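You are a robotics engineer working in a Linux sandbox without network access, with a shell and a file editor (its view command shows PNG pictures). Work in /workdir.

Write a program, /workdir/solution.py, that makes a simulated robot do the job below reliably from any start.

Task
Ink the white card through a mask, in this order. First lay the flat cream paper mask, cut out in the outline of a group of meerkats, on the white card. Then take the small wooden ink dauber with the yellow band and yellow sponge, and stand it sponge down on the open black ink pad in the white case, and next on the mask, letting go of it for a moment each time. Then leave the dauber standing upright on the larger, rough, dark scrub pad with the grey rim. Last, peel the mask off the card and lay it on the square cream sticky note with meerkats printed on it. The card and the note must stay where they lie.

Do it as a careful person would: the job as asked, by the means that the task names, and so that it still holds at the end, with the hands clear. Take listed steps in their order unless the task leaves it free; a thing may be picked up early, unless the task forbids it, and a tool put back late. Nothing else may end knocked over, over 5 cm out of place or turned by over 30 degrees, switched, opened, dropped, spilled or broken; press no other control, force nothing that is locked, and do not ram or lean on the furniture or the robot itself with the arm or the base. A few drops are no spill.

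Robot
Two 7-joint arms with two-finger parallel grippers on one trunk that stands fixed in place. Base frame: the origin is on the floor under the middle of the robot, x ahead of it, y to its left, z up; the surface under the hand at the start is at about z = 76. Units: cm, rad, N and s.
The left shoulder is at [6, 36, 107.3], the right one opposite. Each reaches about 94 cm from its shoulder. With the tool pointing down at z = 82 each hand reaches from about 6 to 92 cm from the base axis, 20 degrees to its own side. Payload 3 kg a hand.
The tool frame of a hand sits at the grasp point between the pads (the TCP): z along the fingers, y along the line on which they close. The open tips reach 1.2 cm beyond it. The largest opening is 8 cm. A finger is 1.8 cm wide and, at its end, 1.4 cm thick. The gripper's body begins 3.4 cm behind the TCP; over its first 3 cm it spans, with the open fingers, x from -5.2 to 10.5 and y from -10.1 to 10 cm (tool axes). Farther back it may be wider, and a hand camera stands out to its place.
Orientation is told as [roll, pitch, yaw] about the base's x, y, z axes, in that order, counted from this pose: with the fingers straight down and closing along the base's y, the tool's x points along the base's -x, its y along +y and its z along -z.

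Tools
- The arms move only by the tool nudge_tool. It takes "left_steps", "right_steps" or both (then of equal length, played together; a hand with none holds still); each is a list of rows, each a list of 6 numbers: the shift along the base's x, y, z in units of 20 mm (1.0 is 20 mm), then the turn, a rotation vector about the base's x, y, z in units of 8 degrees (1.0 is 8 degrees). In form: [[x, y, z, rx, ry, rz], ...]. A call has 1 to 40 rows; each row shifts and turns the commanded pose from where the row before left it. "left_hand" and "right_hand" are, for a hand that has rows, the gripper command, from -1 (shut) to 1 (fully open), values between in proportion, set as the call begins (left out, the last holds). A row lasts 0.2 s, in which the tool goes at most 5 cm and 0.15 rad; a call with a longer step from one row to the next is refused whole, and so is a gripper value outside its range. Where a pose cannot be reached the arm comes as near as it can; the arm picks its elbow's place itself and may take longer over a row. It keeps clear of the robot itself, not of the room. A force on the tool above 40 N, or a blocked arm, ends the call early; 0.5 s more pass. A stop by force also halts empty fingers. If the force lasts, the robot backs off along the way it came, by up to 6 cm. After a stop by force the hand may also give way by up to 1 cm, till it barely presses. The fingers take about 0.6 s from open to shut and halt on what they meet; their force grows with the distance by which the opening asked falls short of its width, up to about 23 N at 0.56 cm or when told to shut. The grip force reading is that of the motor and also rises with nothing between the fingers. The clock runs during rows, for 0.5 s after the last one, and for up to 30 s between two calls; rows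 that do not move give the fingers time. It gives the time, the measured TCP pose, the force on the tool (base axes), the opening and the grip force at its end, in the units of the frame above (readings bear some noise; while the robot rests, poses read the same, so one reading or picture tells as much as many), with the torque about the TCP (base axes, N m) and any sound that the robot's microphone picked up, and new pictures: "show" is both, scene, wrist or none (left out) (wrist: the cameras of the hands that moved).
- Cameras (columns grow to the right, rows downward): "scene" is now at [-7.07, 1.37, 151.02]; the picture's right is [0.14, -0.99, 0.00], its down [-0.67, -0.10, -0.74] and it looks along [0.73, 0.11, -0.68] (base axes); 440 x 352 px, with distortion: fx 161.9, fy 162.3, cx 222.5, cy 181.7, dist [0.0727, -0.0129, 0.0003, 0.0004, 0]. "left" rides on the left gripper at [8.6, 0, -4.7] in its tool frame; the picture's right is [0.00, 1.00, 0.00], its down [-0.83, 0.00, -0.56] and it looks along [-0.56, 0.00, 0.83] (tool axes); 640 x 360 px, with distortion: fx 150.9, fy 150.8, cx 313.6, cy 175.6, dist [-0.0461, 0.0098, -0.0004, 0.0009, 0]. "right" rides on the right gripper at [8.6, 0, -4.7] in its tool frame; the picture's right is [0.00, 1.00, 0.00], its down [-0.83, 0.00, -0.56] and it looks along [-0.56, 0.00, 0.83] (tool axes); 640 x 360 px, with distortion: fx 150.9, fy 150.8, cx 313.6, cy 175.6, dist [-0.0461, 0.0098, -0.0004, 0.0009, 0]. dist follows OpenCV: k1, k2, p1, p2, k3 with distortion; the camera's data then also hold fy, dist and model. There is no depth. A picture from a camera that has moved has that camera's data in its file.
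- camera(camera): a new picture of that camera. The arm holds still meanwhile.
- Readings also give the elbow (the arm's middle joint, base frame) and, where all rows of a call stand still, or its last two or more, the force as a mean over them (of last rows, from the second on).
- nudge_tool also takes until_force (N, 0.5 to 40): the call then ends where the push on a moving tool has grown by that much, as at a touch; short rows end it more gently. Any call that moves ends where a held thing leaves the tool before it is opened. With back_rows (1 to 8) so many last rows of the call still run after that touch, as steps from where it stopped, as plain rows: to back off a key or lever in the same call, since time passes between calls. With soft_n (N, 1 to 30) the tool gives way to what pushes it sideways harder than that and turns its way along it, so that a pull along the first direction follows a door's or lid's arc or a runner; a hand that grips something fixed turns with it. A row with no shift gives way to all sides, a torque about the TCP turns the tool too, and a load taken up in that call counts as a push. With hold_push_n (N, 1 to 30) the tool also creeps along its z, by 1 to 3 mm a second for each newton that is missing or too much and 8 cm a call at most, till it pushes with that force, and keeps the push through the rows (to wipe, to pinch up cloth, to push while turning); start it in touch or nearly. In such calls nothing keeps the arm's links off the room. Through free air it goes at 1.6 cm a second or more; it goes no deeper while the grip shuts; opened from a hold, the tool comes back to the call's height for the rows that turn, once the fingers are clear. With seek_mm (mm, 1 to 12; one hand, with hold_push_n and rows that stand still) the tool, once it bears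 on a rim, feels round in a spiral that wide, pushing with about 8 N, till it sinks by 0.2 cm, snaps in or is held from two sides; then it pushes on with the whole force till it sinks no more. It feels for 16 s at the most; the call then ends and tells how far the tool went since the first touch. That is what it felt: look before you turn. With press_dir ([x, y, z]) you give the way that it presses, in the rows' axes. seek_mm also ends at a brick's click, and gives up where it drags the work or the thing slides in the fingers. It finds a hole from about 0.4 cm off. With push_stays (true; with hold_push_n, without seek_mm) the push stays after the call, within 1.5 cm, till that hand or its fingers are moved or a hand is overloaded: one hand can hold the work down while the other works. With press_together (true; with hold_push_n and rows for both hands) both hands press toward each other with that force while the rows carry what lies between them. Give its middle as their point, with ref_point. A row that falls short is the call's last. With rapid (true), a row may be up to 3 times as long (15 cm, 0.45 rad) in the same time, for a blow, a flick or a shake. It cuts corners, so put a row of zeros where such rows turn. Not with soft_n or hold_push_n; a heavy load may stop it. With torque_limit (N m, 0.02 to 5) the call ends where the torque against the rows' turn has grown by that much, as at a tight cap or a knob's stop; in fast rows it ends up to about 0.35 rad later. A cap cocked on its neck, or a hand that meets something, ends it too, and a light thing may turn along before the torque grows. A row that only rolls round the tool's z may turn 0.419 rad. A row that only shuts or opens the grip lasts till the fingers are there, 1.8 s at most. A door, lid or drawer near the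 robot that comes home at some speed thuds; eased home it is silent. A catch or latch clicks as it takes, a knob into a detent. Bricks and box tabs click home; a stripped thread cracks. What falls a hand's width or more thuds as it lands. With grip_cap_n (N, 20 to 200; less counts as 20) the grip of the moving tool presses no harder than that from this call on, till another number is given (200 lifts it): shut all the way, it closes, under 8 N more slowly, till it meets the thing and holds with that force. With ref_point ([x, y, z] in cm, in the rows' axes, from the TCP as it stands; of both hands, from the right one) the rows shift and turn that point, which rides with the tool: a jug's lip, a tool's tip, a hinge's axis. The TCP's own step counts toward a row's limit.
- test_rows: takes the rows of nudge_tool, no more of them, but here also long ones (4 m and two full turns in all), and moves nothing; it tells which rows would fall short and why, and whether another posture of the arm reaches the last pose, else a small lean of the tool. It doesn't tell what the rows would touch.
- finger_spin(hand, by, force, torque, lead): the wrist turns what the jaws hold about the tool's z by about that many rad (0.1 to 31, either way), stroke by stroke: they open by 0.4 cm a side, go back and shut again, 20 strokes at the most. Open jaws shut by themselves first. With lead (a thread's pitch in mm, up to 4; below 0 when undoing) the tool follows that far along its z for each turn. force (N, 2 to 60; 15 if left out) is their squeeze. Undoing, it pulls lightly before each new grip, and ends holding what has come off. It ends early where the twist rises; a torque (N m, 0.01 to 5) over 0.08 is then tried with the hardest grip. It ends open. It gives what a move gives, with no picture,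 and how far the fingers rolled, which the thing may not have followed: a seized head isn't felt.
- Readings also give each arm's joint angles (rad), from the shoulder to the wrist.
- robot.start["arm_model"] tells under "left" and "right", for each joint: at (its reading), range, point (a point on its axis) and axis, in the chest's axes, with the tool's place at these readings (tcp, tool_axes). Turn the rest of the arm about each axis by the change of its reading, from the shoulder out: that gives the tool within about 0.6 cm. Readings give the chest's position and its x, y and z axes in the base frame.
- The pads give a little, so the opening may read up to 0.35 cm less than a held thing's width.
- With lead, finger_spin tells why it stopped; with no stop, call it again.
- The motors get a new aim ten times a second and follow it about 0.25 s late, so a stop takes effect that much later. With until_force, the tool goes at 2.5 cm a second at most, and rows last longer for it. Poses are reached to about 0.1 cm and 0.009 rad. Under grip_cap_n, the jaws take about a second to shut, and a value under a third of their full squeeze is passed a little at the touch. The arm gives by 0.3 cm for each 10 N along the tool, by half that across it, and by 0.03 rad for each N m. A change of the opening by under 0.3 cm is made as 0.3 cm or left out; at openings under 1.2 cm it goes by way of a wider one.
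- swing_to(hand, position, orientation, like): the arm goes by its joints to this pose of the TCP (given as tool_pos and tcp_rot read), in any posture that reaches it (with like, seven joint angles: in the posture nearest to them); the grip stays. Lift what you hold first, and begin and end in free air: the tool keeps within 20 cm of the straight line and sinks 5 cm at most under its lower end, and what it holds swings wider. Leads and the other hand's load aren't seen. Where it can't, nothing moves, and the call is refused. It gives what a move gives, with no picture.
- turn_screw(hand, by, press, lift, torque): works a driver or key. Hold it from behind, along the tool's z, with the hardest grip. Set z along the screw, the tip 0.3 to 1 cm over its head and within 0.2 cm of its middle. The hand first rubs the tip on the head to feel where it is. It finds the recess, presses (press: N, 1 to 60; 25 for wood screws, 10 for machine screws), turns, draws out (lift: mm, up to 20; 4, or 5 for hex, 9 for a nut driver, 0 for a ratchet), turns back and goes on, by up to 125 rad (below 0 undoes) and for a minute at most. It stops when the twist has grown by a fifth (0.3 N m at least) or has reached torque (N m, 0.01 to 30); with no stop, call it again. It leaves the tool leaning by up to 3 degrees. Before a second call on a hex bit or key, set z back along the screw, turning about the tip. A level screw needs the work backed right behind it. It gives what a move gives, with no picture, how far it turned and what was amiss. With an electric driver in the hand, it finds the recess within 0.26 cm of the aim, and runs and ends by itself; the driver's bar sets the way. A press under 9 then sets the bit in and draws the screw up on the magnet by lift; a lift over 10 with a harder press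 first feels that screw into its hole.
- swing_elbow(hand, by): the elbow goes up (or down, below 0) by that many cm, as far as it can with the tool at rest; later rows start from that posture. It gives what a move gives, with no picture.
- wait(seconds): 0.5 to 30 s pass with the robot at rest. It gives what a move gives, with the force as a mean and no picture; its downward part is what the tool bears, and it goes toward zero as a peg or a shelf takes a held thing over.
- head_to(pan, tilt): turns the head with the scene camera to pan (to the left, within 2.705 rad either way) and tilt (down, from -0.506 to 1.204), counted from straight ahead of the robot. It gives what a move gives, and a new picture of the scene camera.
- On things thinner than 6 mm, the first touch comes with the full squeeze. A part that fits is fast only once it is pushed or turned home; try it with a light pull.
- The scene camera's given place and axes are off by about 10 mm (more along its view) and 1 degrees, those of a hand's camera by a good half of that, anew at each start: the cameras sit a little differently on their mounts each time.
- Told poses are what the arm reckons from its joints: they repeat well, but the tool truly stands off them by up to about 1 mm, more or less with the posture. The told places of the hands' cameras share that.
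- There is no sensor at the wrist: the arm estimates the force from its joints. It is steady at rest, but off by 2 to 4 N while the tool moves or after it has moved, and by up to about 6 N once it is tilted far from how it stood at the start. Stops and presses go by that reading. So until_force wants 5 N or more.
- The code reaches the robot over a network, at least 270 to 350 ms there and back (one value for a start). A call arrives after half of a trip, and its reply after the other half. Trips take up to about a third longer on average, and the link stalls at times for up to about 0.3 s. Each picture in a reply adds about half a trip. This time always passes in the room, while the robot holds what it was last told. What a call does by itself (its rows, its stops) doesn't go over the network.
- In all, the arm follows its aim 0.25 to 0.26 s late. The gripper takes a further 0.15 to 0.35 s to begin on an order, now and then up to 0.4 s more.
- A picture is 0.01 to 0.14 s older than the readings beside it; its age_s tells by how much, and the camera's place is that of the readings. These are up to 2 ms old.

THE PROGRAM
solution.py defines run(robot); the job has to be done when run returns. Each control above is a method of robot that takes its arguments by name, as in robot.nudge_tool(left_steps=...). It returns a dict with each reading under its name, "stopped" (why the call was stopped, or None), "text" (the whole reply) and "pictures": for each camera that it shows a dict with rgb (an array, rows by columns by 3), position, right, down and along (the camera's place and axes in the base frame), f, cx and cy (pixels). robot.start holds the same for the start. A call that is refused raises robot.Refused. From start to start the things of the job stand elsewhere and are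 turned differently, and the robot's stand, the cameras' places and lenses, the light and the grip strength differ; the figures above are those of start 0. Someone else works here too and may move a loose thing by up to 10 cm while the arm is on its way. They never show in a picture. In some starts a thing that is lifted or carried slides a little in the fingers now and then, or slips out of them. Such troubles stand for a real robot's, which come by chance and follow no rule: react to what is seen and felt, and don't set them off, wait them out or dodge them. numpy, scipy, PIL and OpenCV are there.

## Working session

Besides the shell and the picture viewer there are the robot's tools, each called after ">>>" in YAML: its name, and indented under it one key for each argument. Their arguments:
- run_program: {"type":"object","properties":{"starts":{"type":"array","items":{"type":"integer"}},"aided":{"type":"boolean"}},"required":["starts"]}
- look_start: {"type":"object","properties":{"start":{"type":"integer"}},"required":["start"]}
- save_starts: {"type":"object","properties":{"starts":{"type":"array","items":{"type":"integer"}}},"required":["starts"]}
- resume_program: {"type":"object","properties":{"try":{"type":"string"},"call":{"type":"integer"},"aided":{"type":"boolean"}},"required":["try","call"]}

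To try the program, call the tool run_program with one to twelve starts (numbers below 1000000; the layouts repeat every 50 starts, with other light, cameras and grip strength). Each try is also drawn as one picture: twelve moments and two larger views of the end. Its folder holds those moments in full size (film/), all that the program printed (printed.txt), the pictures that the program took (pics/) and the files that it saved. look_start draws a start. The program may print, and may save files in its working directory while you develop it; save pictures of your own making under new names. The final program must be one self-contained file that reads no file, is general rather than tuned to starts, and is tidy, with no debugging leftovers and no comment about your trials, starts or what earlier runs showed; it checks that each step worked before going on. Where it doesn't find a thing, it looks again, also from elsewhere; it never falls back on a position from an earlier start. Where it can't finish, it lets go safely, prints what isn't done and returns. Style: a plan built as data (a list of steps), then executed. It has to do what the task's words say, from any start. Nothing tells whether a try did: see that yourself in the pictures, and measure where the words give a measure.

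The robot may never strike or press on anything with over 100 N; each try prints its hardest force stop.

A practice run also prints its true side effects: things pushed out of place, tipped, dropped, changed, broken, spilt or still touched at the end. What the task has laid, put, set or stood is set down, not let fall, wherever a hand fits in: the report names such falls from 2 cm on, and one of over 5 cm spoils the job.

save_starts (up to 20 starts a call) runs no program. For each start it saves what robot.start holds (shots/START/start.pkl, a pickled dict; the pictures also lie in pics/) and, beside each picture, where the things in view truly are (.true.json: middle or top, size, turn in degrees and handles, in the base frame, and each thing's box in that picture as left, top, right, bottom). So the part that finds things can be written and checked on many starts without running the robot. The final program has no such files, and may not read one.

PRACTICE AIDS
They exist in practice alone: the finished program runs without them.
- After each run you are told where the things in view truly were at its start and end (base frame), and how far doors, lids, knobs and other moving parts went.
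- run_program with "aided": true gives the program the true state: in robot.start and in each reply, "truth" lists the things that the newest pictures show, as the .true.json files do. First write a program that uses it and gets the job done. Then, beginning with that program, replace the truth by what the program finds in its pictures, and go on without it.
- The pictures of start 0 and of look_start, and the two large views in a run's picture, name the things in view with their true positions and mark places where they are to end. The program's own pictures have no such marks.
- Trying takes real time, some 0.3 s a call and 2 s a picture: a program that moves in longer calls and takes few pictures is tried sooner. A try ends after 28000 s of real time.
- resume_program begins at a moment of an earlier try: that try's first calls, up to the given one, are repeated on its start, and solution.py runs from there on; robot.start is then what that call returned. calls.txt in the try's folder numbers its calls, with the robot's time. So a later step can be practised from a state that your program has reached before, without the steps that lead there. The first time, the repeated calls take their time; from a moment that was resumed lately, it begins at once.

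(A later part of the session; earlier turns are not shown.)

>>> run_program:
  starts: [40,41,42,43,44,45,46,47,48,49]

```text
start 40: the program ran to its end; ended at 518 s after 253 calls; force stops 1, the hardest at 40 N; side effects: none; picture: runs/107_start40/film.png
truly, at the start (base frame, cm): flat meerkat mask middle [46.4, 0.0, 76.0], its own corners [[45.0, 3.4, 76.0], [45.0, -3.4, 76.0], [48.9, -1.2, 76.0], [49.1, -0.1, 76.0]], 100% lying open; white stamped card middle [60.9, 5.5, 76.3], its own corners [[55.8, 11.9, 76.3], [55.8, -0.8, 76.3], [66.0, -0.8, 76.3], [66.0, 11.9, 76.3]], 100% lying open; yellow ink dauber middle [49.7, -31.2, 78.5], turned 83.0 degrees; black ink pad middle [74.3, -16.2, 77.7], turned -84.0 degrees; stamp scrub pad middle [30.4, 2.0, 76.7], turned -80.0 degrees; stamped sticky note middle [58.8, -9.3, 76.5], its own corners [[55.0, -5.5, 76.3], [55.0, -13.1, 76.3], [62.6, -13.1, 76.8], [62.5, -5.5, 76.8]], 100% lying open; meerkat stamp middle [74.1, 9.4, 78.3], turned -87.0 degrees; grid paper pad middle [66.7, -2.1, 76.1], turned -90.0 degrees; large acrylic block middle [74.8, 8.9, 77.1], turned -86.0 degrees; cream card middle [56.5, -46.0, 76.0], its own corners [[52.5, -41.0, 76.0], [53.1, -51.4, 76.0], [60.5, -51.1, 76.0], [59.9, -40.6, 76.0]], 100% lying open; ink pad lid middle [74.3, -16.2, 76.7], turned -84.0 degrees; lid of the red ink pad middle [69.7, -45.0, 77.7], turned to -0.0 degrees (shut 0.0, open 170.0); red ink pad middle [70.0, -45.0, 76.7], turned -90.0 degrees
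truly, at the end (base frame, cm): flat meerkat mask middle [58.3, -9.5, 76.5], its own corners [[56.9, -6.1, 76.3], [57.2, -12.9, 76.3], [59.5, -10.5, 77.4], [59.5, -9.4, 77.3]], 100% lying open; white stamped card middle [61.0, 5.6, 76.3], its own corners [[56.0, 12.0, 76.3], [55.9, -0.7, 76.3], [66.0, -0.8, 76.3], [66.1, 11.9, 76.3]], 100% lying open; yellow ink dauber middle [30.4, 2.1, 79.9], turned 83.0 degrees; black ink pad middle [74.3, -16.2, 77.7], turned -84.0 degrees; stamp scrub pad middle [30.4, 2.0, 76.7], turned -80.0 degrees; stamped sticky note middle [58.8, -9.3, 76.3], its own corners [[55.0, -5.5, 76.3], [55.1, -13.1, 76.3], [62.6, -13.1, 76.3], [62.6, -5.5, 76.3]], 100% lying open; cream card middle [56.5, -46.0, 76.0], its own corners [[52.5, -41.0, 76.0], [53.1, -51.4, 76.0], [60.5, -51.1, 76.0], [59.9, -40.6, 76.0]], 100% lying open; blue card middle [56.0, -60.0, 76.0], its own corners [[52.7, -54.5, 76.0], [51.9, -65.0, 76.0], [59.3, -65.5, 76.0], [60.0, -55.0, 76.0]], 100% lying open; lid of the red ink pad middle [69.7, -45.0, 77.7], turned to -0.0 degrees (shut 0.0, open 170.0); red ink pad middle [70.0, -45.0, 76.7], turned -90.0 degrees; red cap middle [74.0, 50.0, 77.6], turned -90.0 degrees; blue cap middle [76.0, 43.0, 77.6], turned -90.0 degrees; red ink cube middle [74.0, 50.0, 76.8], turned -90.0 degrees; blue ink cube middle [76.0, 43.0, 76.8], turned -90.0 degrees; lid of the blue ink pad middle [69.7, -60.0, 77.7], turned to -0.0 degrees (shut 0.0, open 170.0); blue ink pad middle [70.0, -60.0, 76.7], turned -90.0 degrees
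truly, parts that move: lid of the red ink pad turns from 0 (shut) to 170 (open) degrees: -0 at the start, -0 to -0 on the way, -0 at the end; lid of the blue ink pad turns from 0 (shut) to 170 (open) degrees: -0 at the start, -0 to -0 on the way, -0 at the end

start 41: the program ran to its end; ended at 512 s after 253 calls; force stops 0; side effects: none; picture: runs/107_start41/film.png
truly, at the start (base frame, cm): flat meerkat mask middle [46.4, -5.0, 76.0], its own corners [[45.0, -1.6, 76.0], [45.0, -8.4, 76.0], [48.9, -6.2, 76.0], [49.1, -5.1, 76.0]], 100% lying open; white stamped card middle [60.9, 0.6, 76.3], its own corners [[55.8, 6.9, 76.3], [55.8, -5.8, 76.3], [66.0, -5.8, 76.3], [66.0, 6.9, 76.3]], 100% lying open; yellow ink dauber middle [36.2, -19.8, 78.5], turned -37.0 degrees; black ink pad middle [74.3, -21.2, 77.7], turned -84.0 degrees; stamp scrub pad middle [36.8, 11.7, 76.7], turned -73.0 degrees; stamped sticky note middle [58.8, -14.3, 76.5], its own corners [[55.0, -10.5, 76.3], [55.0, -18.1, 76.3], [62.6, -18.0, 76.8], [62.5, -10.4, 76.8]], 100% lying open; meerkat stamp middle [74.1, 4.4, 78.3], turned -87.0 degrees; large acrylic block middle [74.8, 3.9, 77.1], turned -86.0 degrees; grid paper pad middle [66.7, -7.1, 76.1], turned -90.0 degrees; ink pad lid middle [74.3, -21.2, 76.7], turned -84.0 degrees; blue cap middle [76.0, 38.0, 77.6], turned -90.0 degrees; cream card middle [56.5, -51.0, 76.0], its own corners [[52.5, -46.0, 76.0], [53.1, -56.4, 76.0], [60.5, -56.0, 76.0], [59.9, -45.6, 76.0]], 100% lying open; blue ink cube middle [76.0, 38.0, 76.8], turned -90.0 degrees; red cap middle [74.0, 45.0, 77.6], turned -90.0 degrees; red ink cube middle [74.0, 45.0, 76.8], turned -90.0 degrees; lid of the red ink pad middle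 [69.7, -50.0, 77.7], turned to -0.0 degrees (shut 0.0, open 170.0)
truly, at the end (base frame, cm): flat meerkat mask middle [58.1, -14.6, 76.5], its own corners [[56.6, -11.3, 76.3], [57.0, -18.0, 76.3], [59.7, -15.6, 77.6], [59.7, -14.5, 77.6]], 100% lying open; white stamped card middle [61.1, 0.5, 76.3], its own corners [[56.1, 6.8, 76.3], [56.0, -5.9, 76.3], [66.2, -5.9, 76.3], [66.2, 6.8, 76.3]], 100% lying open; yellow ink dauber middle [36.8, 11.9, 79.9], turned -43.0 degrees; black ink pad middle [74.4, -21.2, 77.7], turned -84.0 degrees; stamp scrub pad middle [36.8, 11.7, 76.7], turned -73.0 degrees; stamped sticky note middle [58.8, -14.3, 76.5], its own corners [[55.0, -10.5, 76.3], [55.1, -18.1, 76.3], [62.6, -18.1, 76.8], [62.6, -10.5, 76.8]], 100% lying open; cream card middle [56.5, -51.0, 76.0], its own corners [[52.5, -46.0, 76.0], [53.1, -56.4, 76.0], [60.5, -56.0, 76.0], [59.9, -45.6, 76.0]], 100% lying open; disc magnet middle [59.0, 58.6, 77.4], turned -90.0 degrees; lid of the red ink pad middle [69.7, -50.0, 77.7], turned to -0.0 degrees (shut 0.0, open 170.0); red ink pad middle [70.0, -50.0, 76.7], turned -90.0 degrees; blue card middle [56.0, -65.0, 76.0], its own corners [[52.7, -59.5, 76.0], [51.9, -70.0, 76.0], [59.3, -70.5, 76.0], [60.1, -60.0, 76.0]], 100% lying open; red cap middle [74.0, 45.0, 77.6], turned -90.0 degrees; red ink cube middle [74.0, 45.0, 76.8], turned -90.0 degrees; blue cap middle [76.0, 38.0, 77.6], turned -90.0 degrees; blue ink cube middle [76.0, 38.0, 76.8], turned -90.0 degrees; stamping press middle [65.5, 65.0, 77.3], turned -90.0 degrees
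truly, parts that move: lid of the red ink pad turns from 0 (shut) to 170 (open) degrees: -0 at the start, -0 to -0 on the way, -0 at the end; lid of the blue ink pad turns from 0 (shut) to 170 (open) degrees: -0 at the start, -0 to -0 on the way, -0 at the end

start 42: the program ran to its end; ended at 583 s after 290 calls; force stops 0; side effects: none; picture: runs/107_start42/film.png
truly, at the start (base frame, cm): flat meerkat mask middle [41.4, 5.0, 76.0], its own corners [[40.0, 8.4, 76.0], [40.0, 1.6, 76.0], [43.9, 3.8, 76.0], [44.1, 4.9, 76.0]], 100% lying open; white stamped card middle [55.9, 10.5, 76.3], its own corners [[50.8, 16.9, 76.3], [50.8, 4.2, 76.3], [61.0, 4.2, 76.3], [61.0, 16.9, 76.3]], 100% lying open; yellow ink dauber middle [24.3, -26.9, 78.5], turned -88.0 degrees; black ink pad middle [69.3, -11.2, 77.7], turned -84.0 degrees; stamp scrub pad middle [38.3, 38.2, 76.7], turned -61.0 degrees; stamped sticky note middle [53.8, -4.3, 76.5], its own corners [[50.0, -0.5, 76.3], [50.0, -8.1, 76.3], [57.6, -8.1, 76.8], [57.5, -0.5, 76.8]], 100% lying open; meerkat stamp middle [69.1, 14.4, 78.3], turned -87.0 degrees; large acrylic block middle [69.8, 13.9, 77.1], turned -86.0 degrees; grid paper pad middle [61.7, 2.9, 76.1], turned -90.0 degrees; ink pad lid middle [69.3, -11.2, 76.7], turned -84.0 degrees; blue cap middle [71.0, 48.0, 77.6], turned -90.0 degrees; small acrylic block middle [87.0, 25.0, 76.8], turned -95.0 degrees; blue ink cube middle [71.0, 48.0, 76.8], turned -90.0 degrees; lid of the red ink pad middle [64.7, -40.0, 77.7], turned to -0.0 degrees (shut 0.0, open 170.0); red ink pad middle [65.0, -40.0, 76.7], turned -90.0 degrees; long acrylic block middle [88.0, 11.0, 76.8], turned -87.0 degrees
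truly, at the end (base frame, cm): flat meerkat mask middle [53.4, -4.5, 76.4], its own corners [[51.9, -1.2, 76.3], [52.3, -7.9, 76.3], [54.9, -5.6, 77.3], [54.8, -4.5, 77.3]], 100% lying open; white stamped card middle [56.3, 10.5, 76.3], its own corners [[51.1, 16.8, 76.3], [51.3, 4.1, 76.3], [61.4, 4.2, 76.3], [61.3, 16.9, 76.3]], 100% lying open; yellow ink dauber middle [38.3, 38.3, 79.9], turned 153.0 degrees; black ink pad middle [69.2, -11.3, 77.7], turned -84.0 degrees; stamp scrub pad middle [38.3, 38.2, 76.7], turned -61.0 degrees; stamped sticky note middle [53.8, -4.3, 76.3], its own corners [[50.0, -0.5, 76.3], [50.1, -8.1, 76.3], [57.6, -8.1, 76.3], [57.6, -0.5, 76.3]], 100% lying open; cream card middle [51.5, -41.0, 76.0], its own corners [[47.5, -36.0, 76.0], [48.1, -46.4, 76.0], [55.5, -46.1, 76.0], [54.9, -35.6, 76.0]], 100% lying open; blue card middle [51.0, -55.0, 76.0], its own corners [[47.7, -49.5, 76.0], [46.9, -60.0, 76.0], [54.3, -60.5, 76.0], [55.0, -50.0, 76.0]], 100% lying open; lid of the red ink pad middle [64.7, -40.0, 77.7], turned to -0.0 degrees (shut 0.0, open 170.0); red ink pad middle [65.0, -40.0, 76.7], turned -90.0 degrees; lid of the blue ink pad middle [64.7, -55.0, 77.7], turned to -0.0 degrees (shut 0.0, open 170.0); blue ink pad middle [65.0, -55.0, 76.7], turned -90.0 degrees; blue cap middle [71.0, 48.0, 77.6], turned -90.0 degrees; blue ink cube middle [71.0, 48.0, 76.8], turned -90.0 degrees; red cap middle [69.0, 55.0, 77.6], turned -90.0 degrees; red ink cube middle [69.0, 55.0, 76.8], turned -90.0 degrees
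truly, parts that move: lid of the red ink pad turns from 0 (shut) to 170 (open) degrees: -0 at the start, -0 to -0 on the way, -0 at the end; lid of the blue ink pad turns from 0 (shut) to 170 (open) degrees: -0 at the start, -0 to -0 on the way, -0 at the end

start 43: the program ran to its end; ended at 545 s after 271 calls; force stops 0; side effects: none; picture: runs/107_start43/film.png
truly, at the start (base frame, cm): flat meerkat mask middle [41.4, 0.0, 76.0], its own corners [[40.0, 3.4, 76.0], [40.0, -3.4, 76.0], [43.9, -1.2, 76.0], [44.1, -0.1, 76.0]], 100% lying open; white stamped card middle [55.9, 5.6, 76.3], its own corners [[50.8, 11.9, 76.3], [50.8, -0.8, 76.3], [61.0, -0.8, 76.3], [61.0, 11.9, 76.3]], 100% lying open; yellow ink dauber middle [42.8, -26.7, 78.5], turned 96.0 degrees; black ink pad middle [69.3, -16.2, 77.7], turned -84.0 degrees; stamp scrub pad middle [30.2, 16.2, 76.7], turned 87.0 degrees; stamped sticky note middle [53.8, -9.3, 76.5], its own corners [[50.0, -5.5, 76.3], [50.0, -13.1, 76.3], [57.6, -13.0, 76.8], [57.5, -5.4, 76.8]], 100% lying open; meerkat stamp middle [69.1, 9.4, 78.3], turned -87.0 degrees; large acrylic block middle [69.8, 8.9, 77.1], turned -86.0 degrees; grid paper pad middle [61.7, -2.1, 76.1], turned -90.0 degrees; ink pad lid middle [69.3, -16.2, 76.7], turned -84.0 degrees; cream card middle [51.5, -46.0, 76.0], its own corners [[47.5, -41.0, 76.0], [48.1, -51.4, 76.0], [55.5, -51.0, 76.0], [54.9, -40.6, 76.0]], 100% lying open; lid of the red ink pad middle [64.7, -45.0, 77.7], turned to -0.0 degrees (shut 0.0, open 170.0); red ink pad middle [65.0, -45.0, 76.7], turned -90.0 degrees; blue cap middle [71.0, 43.0, 77.6], turned -90.0 degrees; blue ink cube middle [71.0, 43.0, 76.8], turned -90.0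 degrees; small acrylic block middle [87.0, 20.0, 76.8], turned -95.0 degrees
truly, at the end (base frame, cm): flat meerkat mask middle [52.8, -9.4, 76.5], its own corners [[51.2, -6.1, 76.3], [51.8, -12.8, 76.3], [54.5, -10.4, 77.4], [54.4, -9.3, 77.5]], 100% lying open; white stamped card middle [56.1, 5.5, 76.3], its own corners [[51.0, 11.8, 76.3], [51.1, -0.9, 76.3], [61.3, -0.8, 76.3], [61.1, 11.9, 76.3]], 100% lying open; yellow ink dauber middle [30.2, 16.2, 79.9], turned 99.0 degrees; black ink pad middle [69.3, -16.2, 77.7], turned -84.0 degrees; stamp scrub pad middle [30.2, 16.2, 76.7], turned 87.0 degrees; stamped sticky note middle [53.8, -9.3, 76.3], its own corners [[50.0, -5.5, 76.3], [50.1, -13.1, 76.3], [57.6, -13.1, 76.3], [57.6, -5.5, 76.3]], 100% lying open; cream card middle [51.5, -46.0, 76.0], its own corners [[47.5, -41.0, 76.0], [48.1, -51.4, 76.0], [55.5, -51.0, 76.0], [54.9, -40.6, 76.0]], 100% lying open; lid of the red ink pad middle [64.7, -45.0, 77.7], turned to -0.0 degrees (shut 0.0, open 170.0); red ink pad middle [65.0, -45.0, 76.7], turned -90.0 degrees; blue card middle [51.0, -60.0, 76.0], its own corners [[47.7, -54.5, 76.0], [46.9, -65.0, 76.0], [54.3, -65.5, 76.0], [55.1, -55.0, 76.0]], 100% lying open; blue cap middle [71.0, 43.0, 77.6], turned -90.0 degrees; red cap middle [69.0, 50.0, 77.6], turned -90.0 degrees; blue ink cube middle [71.0, 43.0, 76.8], turned -90.0 degrees; red ink cube middle [69.0, 50.0, 76.8], turned -90.0 degrees; lid of the blue ink pad middle [64.7, -60.0, 77.7], turned to -0.0 degrees (shut 0.0, open 170.0); blue ink pad middle [65.0, -60.0, 76.7], turned -90.0 degrees
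truly, parts that move: lid of the red ink pad turns from 0 (shut) to 170 (open) degrees: -0 at the start, -0 to -0 on the way, -0 at the end; lid of the blue ink pad turns from 0 (shut) to 170 (open) degrees: -0 at the start, -0 to -0 on the way, -0 at the end

start 44: the program ran to its end; ended at 651 s after 325 calls; force stops 0; side effects: none; picture: runs/107_start44/film.png
truly, at the start (base frame, cm): flat meerkat mask middle [41.4, 0.0, 76.0], its own corners [[40.0, 3.4, 76.0], [40.0, -3.4, 76.0], [43.9, -1.2, 76.0], [44.1, -0.1, 76.0]], 100% lying open; white stamped card middle [55.9, 5.6, 76.3], its own corners [[50.8, 11.9, 76.3], [50.8, -0.8, 76.3], [61.0, -0.8, 76.3], [61.0, 11.9, 76.3]], 100% lying open; yellow ink dauber middle [32.5, -12.0, 78.5], turned -141.0 degrees; black ink pad middle [69.3, -16.2, 77.7], turned -84.0 degrees; stamp scrub pad middle [30.0, 34.1, 76.7], turned 126.0 degrees; stamped sticky note middle [53.8, -9.3, 76.5], its own corners [[50.0, -5.5, 76.3], [50.0, -13.1, 76.3], [57.6, -13.0, 76.8], [57.5, -5.4, 76.8]], 100% lying open; ink pad lid middle [69.3, -16.2, 76.7], turned -84.0 degrees; lid of the red ink pad middle [64.7, -45.0, 77.7], turned to -0.0 degrees (shut 0.0, open 170.0); red ink pad middle [65.0, -45.0, 76.7], turned -90.0 degrees; grid paper pad middle [61.7, -2.1, 76.1], turned -90.0 degrees; cream card middle [51.5, -46.0, 76.0], its own corners [[47.5, -41.0, 76.0], [48.1, -51.4, 76.0], [55.5, -51.0, 76.0], [54.9, -40.6, 76.0]], 100% lying open; meerkat stamp middle [69.1, 9.4, 78.3], turned -87.0 degrees; wooden sun stamp middle [82.5, -42.0, 77.2], turned -86.0 degrees; large acrylic block middle [69.8, 8.9, 77.1], turned -86.0 degrees; birthday cling stamp middle [87.5, -23.0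, 76.2], turned -88.0 degrees; blue cap middle [71.0, 43.0, 77.6], turned -90.0 degrees
truly, at the end (base frame, cm): flat meerkat mask middle [53.5, -9.4, 76.5], its own corners [[52.0, -6.0, 76.3], [52.3, -12.8, 76.3], [54.6, -10.5, 77.6], [54.5, -9.4, 77.6]], 100% lying open; white stamped card middle [56.0, 5.5, 76.3], its own corners [[50.9, 11.9, 76.3], [50.9, -0.8, 76.3], [61.1, -0.9, 76.3], [61.1, 11.8, 76.3]], 100% lying open; yellow ink dauber middle [30.1, 34.2, 79.9], turned 132.0 degrees; black ink pad middle [69.4, -16.1, 77.7], turned -84.0 degrees; stamp scrub pad middle [30.0, 34.1, 76.7], turned 126.0 degrees; stamped sticky note middle [53.8, -9.3, 76.3], its own corners [[50.0, -5.5, 76.3], [50.1, -13.1, 76.3], [57.6, -13.1, 76.3], [57.6, -5.5, 76.3]], 100% lying open; cream card middle [51.5, -46.0, 76.0], its own corners [[47.5, -41.0, 76.0], [48.1, -51.4, 76.0], [55.5, -51.0, 76.0], [54.9, -40.6, 76.0]], 100% lying open; lid of the red ink pad middle [64.7, -45.0, 77.7], turned to -0.0 degrees (shut 0.0, open 170.0); red ink pad middle [65.0, -45.0, 76.7], turned -90.0 degrees; blue card middle [51.0, -60.0, 76.0], its own corners [[47.7, -54.5, 76.0], [46.9, -65.0, 76.0], [54.3, -65.5, 76.0], [55.1, -55.0, 76.0]], 100% lying open; blue cap middle [71.0, 43.0, 77.6], turned -90.0 degrees; red cap middle [69.0, 50.0, 77.6], turned -90.0 degrees; blue ink cube middle [71.0, 43.0, 76.8], turned -90.0 degrees; red ink cube middle [69.0, 50.0, 76.8], turned -90.0 degrees; lid of the blue ink pad middle [64.7, -60.0, 77.7], turned to -0.0 degrees (shut 0.0, open 170.0); blue ink pad middle [65.0, -60.0, 76.7], turned -90.0 degrees
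truly, parts that move: lid of the red ink pad turns from 0 (shut) to 170 (open) degrees: -0 at the start, -0 to -0 on the way, -0 at the end; lid of the blue ink pad turns from 0 (shut) to 170 (open) degrees: -0 at the start, -0 to -0 on the way, -0 at the end

start 45: the program ran to its end; ended at 548 s after 269 calls; force stops 0; side effects: none; picture: runs/107_start45/film.png
truly, at the start (base frame, cm): flat meerkat mask middle [46.4, -5.0, 76.0], its own corners [[45.0, -1.6, 76.0], [45.0, -8.4, 76.0], [48.9, -6.2, 76.0], [49.1, -5.1, 76.0]], 100% lying open; white stamped card middle [60.9, 0.6, 76.3], its own corners [[55.8, 6.9, 76.3], [55.8, -5.8, 76.3], [66.0, -5.8, 76.3], [66.0, 6.9, 76.3]], 100% lying open; yellow ink dauber middle [35.0, -30.1, 78.5], turned 151.0 degrees; black ink pad middle [74.3, -21.2, 77.7], turned -84.0 degrees; stamp scrub pad middle [45.0, 39.1, 76.7], turned 141.0 degrees; stamped sticky note middle [58.8, -14.3, 76.5], its own corners [[55.0, -10.5, 76.3], [55.0, -18.1, 76.3], [62.6, -18.0, 76.8], [62.5, -10.4, 76.8]], 100% lying open; ink pad lid middle [74.3, -21.2, 76.7], turned -84.0 degrees; cream card middle [56.5, -51.0, 76.0], its own corners [[52.5, -46.0, 76.0], [53.1, -56.4, 76.0], [60.5, -56.0, 76.0], [59.9, -45.6, 76.0]], 100% lying open; meerkat stamp middle [74.1, 4.4, 78.3], turned -87.0 degrees; lid of the red ink pad middle [69.7, -50.0, 77.7], turned to -0.0 degrees (shut 0.0, open 170.0); grid paper pad middle [66.7, -7.1, 76.1], turned -90.0 degrees; red ink pad middle [70.0, -50.0, 76.7], turned -90.0 degrees; large acrylic block middle [74.8, 3.9, 77.1], turned -86.0 degrees; blue cap middle [76.0, 38.0, 77.6], turned -90.0 degrees; blue ink cube middle [76.0, 38.0, 76.8], turned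 -90.0 degrees; red cap middle [74.0, 45.0, 77.6], turned -90.0 degrees
truly, at the end (base frame, cm): flat meerkat mask middle [58.2, -14.4, 76.5], its own corners [[56.7, -11.1, 76.3], [57.2, -17.8, 76.3], [59.6, -15.4, 77.4], [59.5, -14.3, 77.3]], 100% lying open; white stamped card middle [61.0, 0.5, 76.3], its own corners [[56.0, 6.8, 76.3], [55.9, -5.9, 76.3], [66.1, -5.9, 76.3], [66.1, 6.8, 76.3]], 100% lying open; yellow ink dauber middle [45.2, 39.2, 79.9], turned 153.0 degrees; black ink pad middle [74.4, -21.2, 77.7], turned -84.0 degrees; stamp scrub pad middle [45.0, 39.1, 76.7], turned 141.0 degrees; stamped sticky note middle [58.8, -14.3, 76.3], its own corners [[55.0, -10.5, 76.3], [55.1, -18.1, 76.3], [62.6, -18.1, 76.3], [62.6, -10.5, 76.3]], 100% lying open; cream card middle [56.5, -51.0, 76.0], its own corners [[52.5, -46.0, 76.0], [53.1, -56.4, 76.0], [60.5, -56.0, 76.0], [59.9, -45.6, 76.0]], 100% lying open; lid of the red ink pad middle [69.7, -50.0, 77.7], turned to -0.0 degrees (shut 0.0, open 170.0); red ink pad middle [70.0, -50.0, 76.7], turned -90.0 degrees; blue card middle [56.0, -65.0, 76.0], its own corners [[52.7, -59.5, 76.0], [51.9, -70.0, 76.0], [59.3, -70.5, 76.0], [60.1, -60.0, 76.0]], 100% lying open; red cap middle [74.0, 45.0, 77.6], turned -90.0 degrees; red ink cube middle [74.0, 45.0, 76.8], turned -90.0 degrees; blue cap middle [76.0, 38.0, 77.6], turned -90.0 degrees; blue ink cube middle [76.0, 38.0, 76.8], turned -90.0 degrees; stamping press middle [65.5, 65.0, 77.3], turned -90.0 degrees; ink pad lid middle [74.3, -21.2, 76.7], turned -84.0 degrees
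truly, parts that move: lid of the red ink pad turns from 0 (shut) to 170 (open) degrees: -0 at the start, -0 to -0 on the way, -0 at the end; lid of the blue ink pad turns from 0 (shut) to 170 (open) degrees: -0 at the start, -0 to -0 on the way, -0 at the end; lid of the stamping press turns from 0 (shut) to 112 (open) degrees: 112 at the start, 112 to 112 on the way, 112 at the end

start 46: the program ran to its end; ended at 568 s after 284 calls; force stops 0; side effects: none; picture: runs/107_start46/film.png
truly, at the start (base frame, cm): flat meerkat mask middle [46.4, -5.0, 76.0], its own corners [[45.0, -1.6, 76.0], [45.0, -8.4, 76.0], [48.9, -6.2, 76.0], [49.1, -5.1, 76.0]], 100% lying open; white stamped card middle [60.9, 0.6, 76.3], its own corners [[55.8, 6.9, 76.3], [55.8, -5.8, 76.3], [66.0, -5.8, 76.3], [66.0, 6.9, 76.3]], 100% lying open; yellow ink dauber middle [37.3, -24.9, 78.5], turned 50.0 degrees; black ink pad middle [74.3, -21.2, 77.7], turned -84.0 degrees; stamp scrub pad middle [32.7, 0.6, 76.7], turned 8.0 degrees; stamped sticky note middle [58.8, -14.3, 76.5], its own corners [[55.0, -10.5, 76.3], [55.0, -18.1, 76.3], [62.6, -18.0, 76.8], [62.5, -10.4, 76.8]], 100% lying open; meerkat stamp middle [74.1, 4.4, 78.3], turned -87.0 degrees; grid paper pad middle [66.7, -7.1, 76.1], turned -90.0 degrees; cream card middle [56.5, -51.0, 76.0], its own corners [[52.5, -46.0, 76.0], [53.1, -56.4, 76.0], [60.5, -56.0, 76.0], [59.9, -45.6, 76.0]], 100% lying open; ink pad lid middle [74.3, -21.2, 76.7], turned -84.0 degrees; large acrylic block middle [74.8, 3.9, 77.1], turned -86.0 degrees; lid of the red ink pad middle [69.7, -50.0, 77.7], turned to -0.0 degrees (shut 0.0, open 170.0); red ink pad middle [70.0, -50.0, 76.7], turned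 -90.0 degrees
truly, at the end (base frame, cm): flat meerkat mask middle [58.4, -14.5, 76.5], its own corners [[57.1, -11.1, 76.3], [57.1, -17.8, 76.3], [59.6, -15.6, 77.6], [59.5, -14.5, 77.5]], 100% lying open; white stamped card middle [61.1, 0.5, 76.3], its own corners [[56.0, 6.9, 76.3], [56.1, -5.8, 76.3], [66.3, -5.8, 76.3], [66.2, 6.9, 76.3]], 100% lying open; yellow ink dauber middle [32.7, 0.7, 79.9], turned 45.0 degrees; black ink pad middle [74.3, -21.2, 77.7], turned -84.0 degrees; stamp scrub pad middle [32.7, 0.6, 76.7], turned 8.0 degrees; stamped sticky note middle [58.8, -14.3, 76.3], its own corners [[55.0, -10.5, 76.3], [55.1, -18.1, 76.3], [62.6, -18.0, 76.3], [62.6, -10.4, 76.3]], 100% lying open; cream card middle [56.5, -51.0, 76.0], its own corners [[52.5, -46.0, 76.0], [53.1, -56.4, 76.0], [60.5, -56.0, 76.0], [59.9, -45.6, 76.0]], 100% lying open; lid of the red ink pad middle [69.7, -50.0, 77.7], turned to -0.0 degrees (shut 0.0, open 170.0); red ink pad middle [70.0, -50.0, 76.7], turned -90.0 degrees; blue card middle [56.0, -65.0, 76.0], its own corners [[52.7, -59.5, 76.0], [51.9, -70.0, 76.0], [59.3, -70.5, 76.0], [60.1, -60.0, 76.0]], 100% lying open; red cap middle [74.0, 45.0, 77.6], turned -90.0 degrees; red ink cube middle [74.0, 45.0, 76.8], turned -90.0 degrees; blue cap middle [76.0, 38.0, 77.6], turned -90.0 degrees; blue ink cube middle [76.0, 38.0, 76.8], turned -90.0 degrees; stamping press middle [65.5, 65.0, 77.3], turned -90.0 degrees; ink pad lid middle [74.3, -21.2, 76.7], turned -84.0 degrees
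truly, parts that move: lid of the red ink pad turns from 0 (shut) to 170 (open) degrees: -0 at the start, -0 to -0 on the way, -0 at the end; lid of the blue ink pad turns from 0 (shut) to 170 (open) degrees: -0 at the start, -0 to -0 on the way, -0 at the end

start 47: the program ran to its end; ended at 2017 s after 1003 calls; force stops 6, the hardest at 40 N; side effects: card was pushed out of place; picture: runs/107_start47/film.png
truly, at the start (base frame, cm): flat meerkat mask middle [41.4, 0.0, 76.0], its own corners [[40.0, 3.4, 76.0], [40.0, -3.4, 76.0], [43.9, -1.2, 76.0], [44.1, -0.1, 76.0]], 100% lying open; white stamped card middle [55.9, 5.6, 76.3], its own corners [[50.8, 11.9, 76.3], [50.8, -0.8, 76.3], [61.0, -0.8, 76.3], [61.0, 11.9, 76.3]], 100% lying open; yellow ink dauber middle [38.9, 9.3, 78.5], turned 134.0 degrees; black ink pad middle [69.3, -16.2, 77.7], turned -84.0 degrees; stamp scrub pad middle [35.3, 36.7, 76.7], turned -7.0 degrees; stamped sticky note middle [53.8, -9.3, 76.5], its own corners [[50.0, -5.5, 76.3], [50.0, -13.1, 76.3], [57.6, -13.0, 76.8], [57.5, -5.4, 76.8]], 100% lying open; ink pad lid middle [69.3, -16.2, 76.7], turned -84.0 degrees; blue cap middle [71.0, 43.0, 77.6], turned -90.0 degrees; blue ink cube middle [71.0, 43.0, 76.8], turned -90.0 degrees; red cap middle [69.0, 50.0, 77.6], turned -90.0 degrees; red ink cube middle [69.0, 50.0, 76.8], turned -90.0 degrees; grid paper pad middle [61.7, -2.1, 76.1], turned -90.0 degrees; lid of the red ink pad middle [64.7, -45.0, 77.7], turned to -0.0 degrees (shut 0.0, open 170.0); red ink pad middle [65.0, -45.0, 76.7], turned -90.0 degrees; disc magnet middle [54.0, 63.6, 77.4], turned -90.0 degrees; disc magnet middle [51.3, 63.6, 77.4], turned -90.0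 degrees
truly, at the end (base frame, cm): flat meerkat mask middle [49.8, 3.2, 76.4], its own corners [[48.4, 6.6, 76.4], [48.3, -0.1, 76.4], [51.9, 2.0, 76.4], [52.0, 3.1, 76.4]], 100% lying open; white stamped card middle [50.8, 5.6, 76.3], its own corners [[45.9, 12.1, 76.3], [45.5, -0.6, 76.3], [55.7, -0.9, 76.3], [56.0, 11.8, 76.3]], 100% lying open; yellow ink dauber middle [54.6, 3.4, 78.9], turned 135.0 degrees; black ink pad middle [69.5, -16.2, 77.7], turned -84.0 degrees; stamp scrub pad middle [35.3, 36.7, 76.7], turned -7.0 degrees; stamped sticky note middle [53.9, -9.3, 76.5], its own corners [[50.1, -5.6, 76.3], [50.1, -13.2, 76.3], [57.6, -13.1, 76.8], [57.6, -5.5, 76.8]], 100% lying open; cream card middle [51.5, -46.0, 76.0], its own corners [[47.5, -41.0, 76.0], [48.1, -51.4, 76.0], [55.5, -51.0, 76.0], [54.9, -40.6, 76.0]], 100% lying open; lid of the red ink pad middle [64.7, -45.0, 77.7], turned to -0.0 degrees (shut 0.0, open 170.0); red ink pad middle [65.0, -45.0, 76.7], turned -90.0 degrees; blue card middle [51.0, -60.0, 76.0], its own corners [[47.7, -54.5, 76.0], [46.9, -65.0, 76.0], [54.3, -65.5, 76.0], [55.1, -55.0, 76.0]], 100% lying open; blue cap middle [71.0, 43.0, 77.6], turned -90.0 degrees; red cap middle [69.0, 50.0, 77.6], turned -90.0 degrees; blue ink cube middle [71.0, 43.0, 76.8], turned -90.0 degrees; red ink cube middle [69.0, 50.0, 76.8], turned -90.0 degrees; lid of the blue ink pad middle [64.7, -60.0, 77.7], turned to -0.0 degrees (shut 0.0, open 170.0); blue ink pad middle [65.0, -60.0, 76.7], turned -90.0 degrees
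truly, parts that move: lid of the red ink pad turns from 0 (shut) to 170 (open) degrees: -0 at the start, -0 to -0 on the way, -0 at the end; lid of the blue ink pad turns from 0 (shut) to 170 (open) degrees: -0 at the start, -0 to -0 on the way, -0 at the end
n the scrub pad: the left hand was stopped in row 16 (left hand): the force on the tool passed its limit at 40 N (the readings are from after the stop); the commanded pose is now the measured one
leave the dauber on the scrub pad: the left hand was stopped in row 3 (left hand): the arm was blocked (arm near the robot's body); the commanded pose is now the measured one
leave the dauber on the scrub pad: the left hand felt nothing under it
leave the dauber on the scrub pad: the left hand felt nothing under it
leave the dauber on the scrub pad: the left hand was stopped in row 8 (left hand): the force on the tool passed its limit at 40 N (the readings are from after the stop); the commanded pose is now the measured one
leave the dauber on the scrub pad: the left hand was stopped in row 3 (left hand): the arm was blocked (arm near the robot's body); the commanded pose is now the measured one
leave the dauber on the scrub pad: the left hand was stopped in row 1 (left hand): the arm was blocked (arm near the robot's body); the commanded pose is now the measured one
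leave the dauber on the scrub pad: the left hand was stopped in row 8 (left hand): the force on the tool passed its limit at 40 N (the readings are from after the stop); the commanded pose is now the measured one
leave the dauber on the scrub pad: the left hand was stopped in row 3 (left hand): the arm was blocked (arm near the robot's body); the commanded pose is now the measured one
leave the dauber on the scrub pad: the left hand felt nothing under it
leave the dauber on the scrub pad: the left hand was stopped in row 16 (left hand): the force on the tool passed its limit at 40 N (the readings are from after the stop); the commanded pose is now the measured one
leave the dauber on the scrub pad: the left hand felt nothing under it
leave the dauber on the scrub pad: the left hand was stopped in row 7 (left hand): the arm was blocked (arm near the robot's body); the commanded pose is now the measured one
leave the dauber on the scrub pad: the left hand was stopped in row 1 (left hand): the arm was blocked (arm near the robot's body); the commanded pose is now the measured one
leave the dauber on the scrub pad: the left hand was stopped in row 2 (left hand): the arm was blocked (arm near the robot's body); the commanded pose is now the measured one
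Not done: leave the dauber on the scrub pad; lay the mask on the sticky note; see that the card and the note have stayed; see that the dauber still stands

start 48: the program ran to its end; ended at 539 s after 274 calls; force stops 0; side effects: none; picture: runs/107_start48/film.png
truly, at the start (base frame, cm): flat meerkat mask middle [46.4, 5.0, 76.0], its own corners [[45.0, 8.4, 76.0], [45.0, 1.6, 76.0], [48.9, 3.8, 76.0], [49.1, 4.9, 76.0]], 100% lying open; white stamped card middle [60.9, 10.5, 76.3], its own corners [[55.8, 16.9, 76.3], [55.8, 4.2, 76.3], [66.0, 4.2, 76.3], [66.0, 16.9, 76.3]], 100% lying open; yellow ink dauber middle [51.7, -30.7, 78.5], turned 116.0 degrees; black ink pad middle [74.3, -11.2, 77.7], turned -84.0 degrees; stamp scrub pad middle [57.8, 41.8, 76.7], turned 45.0 degrees; stamped sticky note middle [58.8, -4.3, 76.5], its own corners [[55.0, -0.5, 76.3], [55.0, -8.1, 76.3], [62.6, -8.1, 76.8], [62.5, -0.5, 76.8]], 100% lying open; ink pad lid middle [74.3, -11.2, 76.7], turned -84.0 degrees; cream card middle [56.5, -41.0, 76.0], its own corners [[52.5, -36.0, 76.0], [53.1, -46.4, 76.0], [60.5, -46.1, 76.0], [59.9, -35.6, 76.0]], 100% lying open; grid paper pad middle [66.7, 2.9, 76.1], turned -90.0 degrees; lid of the red ink pad middle [69.7, -40.0, 77.7], turned to -0.0 degrees (shut 0.0, open 170.0); red ink pad middle [70.0, -40.0, 76.7], turned -90.0 degrees; meerkat stamp middle [74.1, 14.4, 78.3], turned -87.0 degrees; large acrylic block middle [74.8, 13.9, 77.1], turned -86.0 degrees
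truly, at the end (base frame, cm): flat meerkat mask middle [58.2, -4.4, 76.5], its own corners [[56.6, -1.1, 76.3], [57.0, -7.8, 76.3], [59.5, -5.5, 77.4], [59.5, -4.4, 77.4]], 100% lying open; white stamped card middle [61.0, 10.5, 76.3], its own corners [[56.0, 16.9, 76.3], [55.9, 4.2, 76.3], [66.1, 4.2, 76.3], [66.1, 16.9, 76.3]], 100% lying open; yellow ink dauber middle [58.0, 42.0, 79.9], turned 117.0 degrees; black ink pad middle [74.3, -11.1, 77.7], turned -84.0 degrees; stamp scrub pad middle [57.8, 41.8, 76.7], turned 45.0 degrees; stamped sticky note middle [58.8, -4.3, 76.3], its own corners [[55.0, -0.5, 76.3], [55.1, -8.1, 76.3], [62.6, -8.1, 76.3], [62.6, -0.5, 76.3]], 100% lying open; cream card middle [56.5, -41.0, 76.0], its own corners [[52.5, -36.0, 76.0], [53.1, -46.4, 76.0], [60.5, -46.1, 76.0], [59.9, -35.6, 76.0]], 100% lying open; blue card middle [56.0, -55.0, 76.0], its own corners [[52.7, -49.5, 76.0], [51.9, -60.0, 76.0], [59.3, -60.5, 76.0], [60.0, -50.0, 76.0]], 100% lying open; lid of the red ink pad middle [69.7, -40.0, 77.7], turned to -0.0 degrees (shut 0.0, open 170.0); red ink pad middle [70.0, -40.0, 76.7], turned -90.0 degrees; lid of the blue ink pad middle [69.7, -55.0, 77.7], turned to -0.0 degrees (shut 0.0, open 170.0); blue ink pad middle [70.0, -55.0, 76.7], turned -90.0 degrees; blue cap middle [76.0, 48.0, 77.6], turned -90.0 degrees; pink card middle [56.5, -69.5, 76.0], its own corners [[52.6, -64.4, 76.0], [53.0, -74.9, 76.0], [60.4, -74.6, 76.0], [60.0, -64.1, 76.0]], 100% lying open; blue ink cube middle [76.0, 48.0, 76.8], turned -90.0 degrees; red cap middle [74.0, 55.0, 77.6], turned -90.0 degrees
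truly, parts that move: lid of the red ink pad turns from 0 (shut) to 170 (open) degrees: -0 at the start, -0 to -0 on the way, -0 at the end; lid of the blue ink pad turns from 0 (shut) to 170 (open) degrees: -0 at the start, -0 to -0 on the way, -0 at the end

start 49: the program ran to its end; ended at 623 s after 307 calls; force stops 0; side effects: none; picture: runs/107_start49/film.png
truly, at the start (base frame, cm): flat meerkat mask middle [41.4, 0.0, 76.0], its own corners [[40.0, 3.4, 76.0], [40.0, -3.4, 76.0], [43.9, -1.2, 76.0], [44.1, -0.1, 76.0]], 100% lying open; white stamped card middle [55.9, 5.6, 76.3], its own corners [[50.8, 11.9, 76.3], [50.8, -0.8, 76.3], [61.0, -0.8, 76.3], [61.0, 11.9, 76.3]], 100% lying open; yellow ink dauber middle [34.3, -32.0, 78.5], turned -32.0 degrees; black ink pad middle [69.3, -16.2, 77.7], turned -84.0 degrees; stamp scrub pad middle [56.1, 25.6, 76.7], turned -177.0 degrees; stamped sticky note middle [53.8, -9.3, 76.5], its own corners [[50.0, -5.5, 76.3], [50.0, -13.1, 76.3], [57.6, -13.0, 76.8], [57.5, -5.4, 76.8]], 100% lying open; meerkat stamp middle [69.1, 9.4, 78.3], turned -87.0 degrees; large acrylic block middle [69.8, 8.9, 77.1], turned -86.0 degrees; grid paper pad middle [61.7, -2.1, 76.1], turned -90.0 degrees; ink pad lid middle [69.3, -16.2, 76.7], turned -84.0 degrees; blue cap middle [71.0, 43.0, 77.6], turned -90.0 degrees; cream card middle [51.5, -46.0, 76.0], its own corners [[47.5, -41.0, 76.0], [48.1, -51.4, 76.0], [55.5, -51.0, 76.0], [54.9, -40.6, 76.0]], 100% lying open; blue ink cube middle [71.0, 43.0, 76.8], turned -90.0 degrees; lid of the red ink pad middle [64.7, -45.0, 77.7], turned to -0.0 degrees (shut 0.0, open 170.0); red ink pad middle [65.0, -45.0, 76.7], turned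 -90.0 degrees; small acrylic block middle [87.0, 20.0, 76.8], turned -95.0 degrees
truly, at the end (base frame, cm): flat meerkat mask middle [53.4, -9.3, 76.5], its own corners [[51.9, -6.0, 76.3], [52.3, -12.8, 76.3], [54.5, -10.4, 77.6], [54.5, -9.3, 77.5]], 100% lying open; white stamped card middle [56.0, 5.6, 76.3], its own corners [[50.9, 12.0, 76.3], [50.9, -0.7, 76.3], [61.1, -0.7, 76.3], [61.1, 12.0, 76.3]], 100% lying open; yellow ink dauber middle [56.2, 25.5, 79.9], turned -141.0 degrees; black ink pad middle [69.4, -16.2, 77.7], turned -84.0 degrees; stamp scrub pad middle [56.1, 25.6, 76.7], turned -177.0 degrees; stamped sticky note middle [53.8, -9.3, 76.3], its own corners [[50.0, -5.5, 76.3], [50.1, -13.1, 76.3], [57.6, -13.0, 76.3], [57.6, -5.4, 76.3]], 100% lying open; cream card middle [51.5, -46.0, 76.0], its own corners [[47.5, -41.0, 76.0], [48.1, -51.4, 76.0], [55.5, -51.0, 76.0], [54.9, -40.6, 76.0]], 100% lying open; lid of the red ink pad middle [64.7, -45.0, 77.7], turned to -0.0 degrees (shut 0.0, open 170.0); red ink pad middle [65.0, -45.0, 76.7], turned -90.0 degrees; blue card middle [51.0, -60.0, 76.0], its own corners [[47.7, -54.5, 76.0], [46.9, -65.0, 76.0], [54.3, -65.5, 76.0], [55.1, -55.0, 76.0]], 100% lying open; disc magnet middle [51.3, 63.6, 77.4], turned -90.0 degrees; disc magnet middle [54.0, 63.6, 77.4], turned -90.0 degrees; blue cap middle [71.0, 43.0, 77.6], turned -90.0 degrees; red cap middle [69.0, 50.0, 77.6], turned -90.0 degrees; blue ink cube middle [71.0, 43.0, 76.8], turned -90.0 degrees; red ink cube middle [69.0, 50.0, 76.8], turned -90.0 degrees
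truly, parts that move: lid of the red ink pad turns from 0 (shut) to 170 (open) degrees: -0 at the start, -0 to -0 on the way, -0 at the end; lid of the blue ink pad turns from 0 (shut) to 170 (open) degrees: -0 at the start, -0 to -0 on the way, -0 at the end
```

```bash
cd /workdir; ls runs | tail -15; ls runs/107_start47; cat runs/107_start47/printed.txt | cut -c1-300 | head -60
```

```text
106_start153
106_start160
106_start162
106_start164
106_start165
107_start40
107_start41
107_start42
107_start43
107_start44
107_start45
107_start46
107_start47
107_start48
107_start49
calls.txt
film
film.png
pics
printed.txt
solution.py
leave the dauber on the scrub pad: the left hand was stopped in row 1 (left hand): the arm was blocked (arm near the robot's body); the commanded pose is now the measured one
leave the dauber on the scrub pad: the left hand felt nothing under it
leave the dauber on the scrub pad: the left hand was stopped in row 2 (left hand): the force on the tool passed its limit at 40 N (the readings are from after the stop); the commanded pose is now the measured one
leave the dauber on the scrub pad: the left hand was stopped in row 1 (left hand): the arm was blocked (arm near the robot's body); the commanded pose is now the measured one
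leave the dauber on the scrub pad: the left hand was stopped in row 1 (left hand): the arm was blocked (arm near the robot's body); the commanded pose is now the measured one
leave the dauber on the scrub pad: the left hand was stopped in row 16 (left hand): the force on the tool passed its limit at 40 N (the readings are from after the stop); the commanded pose is now the measured one
leave the dauber on the scrub pad: the left hand was stopped in row 3 (left hand): the arm was blocked (arm near the robot's body); the commanded pose is now the measured one
leave the dauber on the scrub pad: the left hand felt nothing under it
leave the dauber on the scrub pad: the left hand felt nothing under it
leave the dauber on the scrub pad: the left hand was stopped in row 8 (left hand): the force on the tool passed its limit at 40 N (the readings are from after the stop); the commanded pose is now the measured one
leave the dauber on the scrub pad: the left hand was stopped in row 3 (left hand): the arm was blocked (arm near the robot's body); the commanded pose is now the measured one
leave the dauber on the scrub pad: the left hand was stopped in row 1 (left hand): the arm was blocked (arm near the robot's body); the commanded pose is now the measured one
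leave the dauber on the scrub pad: the left hand was stopped in row 8 (left hand): the force on the tool passed its limit at 40 N (the readings are from after the stop); the commanded pose is now the measured one
leave the dauber on the scrub pad: the left hand was stopped in row 3 (left hand): the arm was blocked (arm near the robot's body); the commanded pose is now the measured one
leave the dauber on the scrub pad: the left hand felt nothing under it
leave the dauber on the scrub pad: the left hand was stopped in row 16 (left hand): the force on the tool passed its limit at 40 N (the readings are from after the stop); the commanded pose is now the measured one
leave the dauber on the scrub pad: the left hand felt nothing under it
leave the dauber on the scrub pad: the left hand was stopped in row 7 (left hand): the arm was blocked (arm near the robot's body); the commanded pose is now the measured one
leave the dauber on the scrub pad: the left hand was stopped in row 1 (left hand): the arm was blocked (arm near the robot's body); the commanded pose is now the measured one
leave the dauber on the scrub pad: the left hand was stopped in row 2 (left hand): the arm was blocked (arm near the robot's body); the commanded pose is now the measured one
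Not done: leave the dauber on the scrub pad; lay the mask on the sticky note; see that the card and the note have stayed; see that the dauber still stands
```

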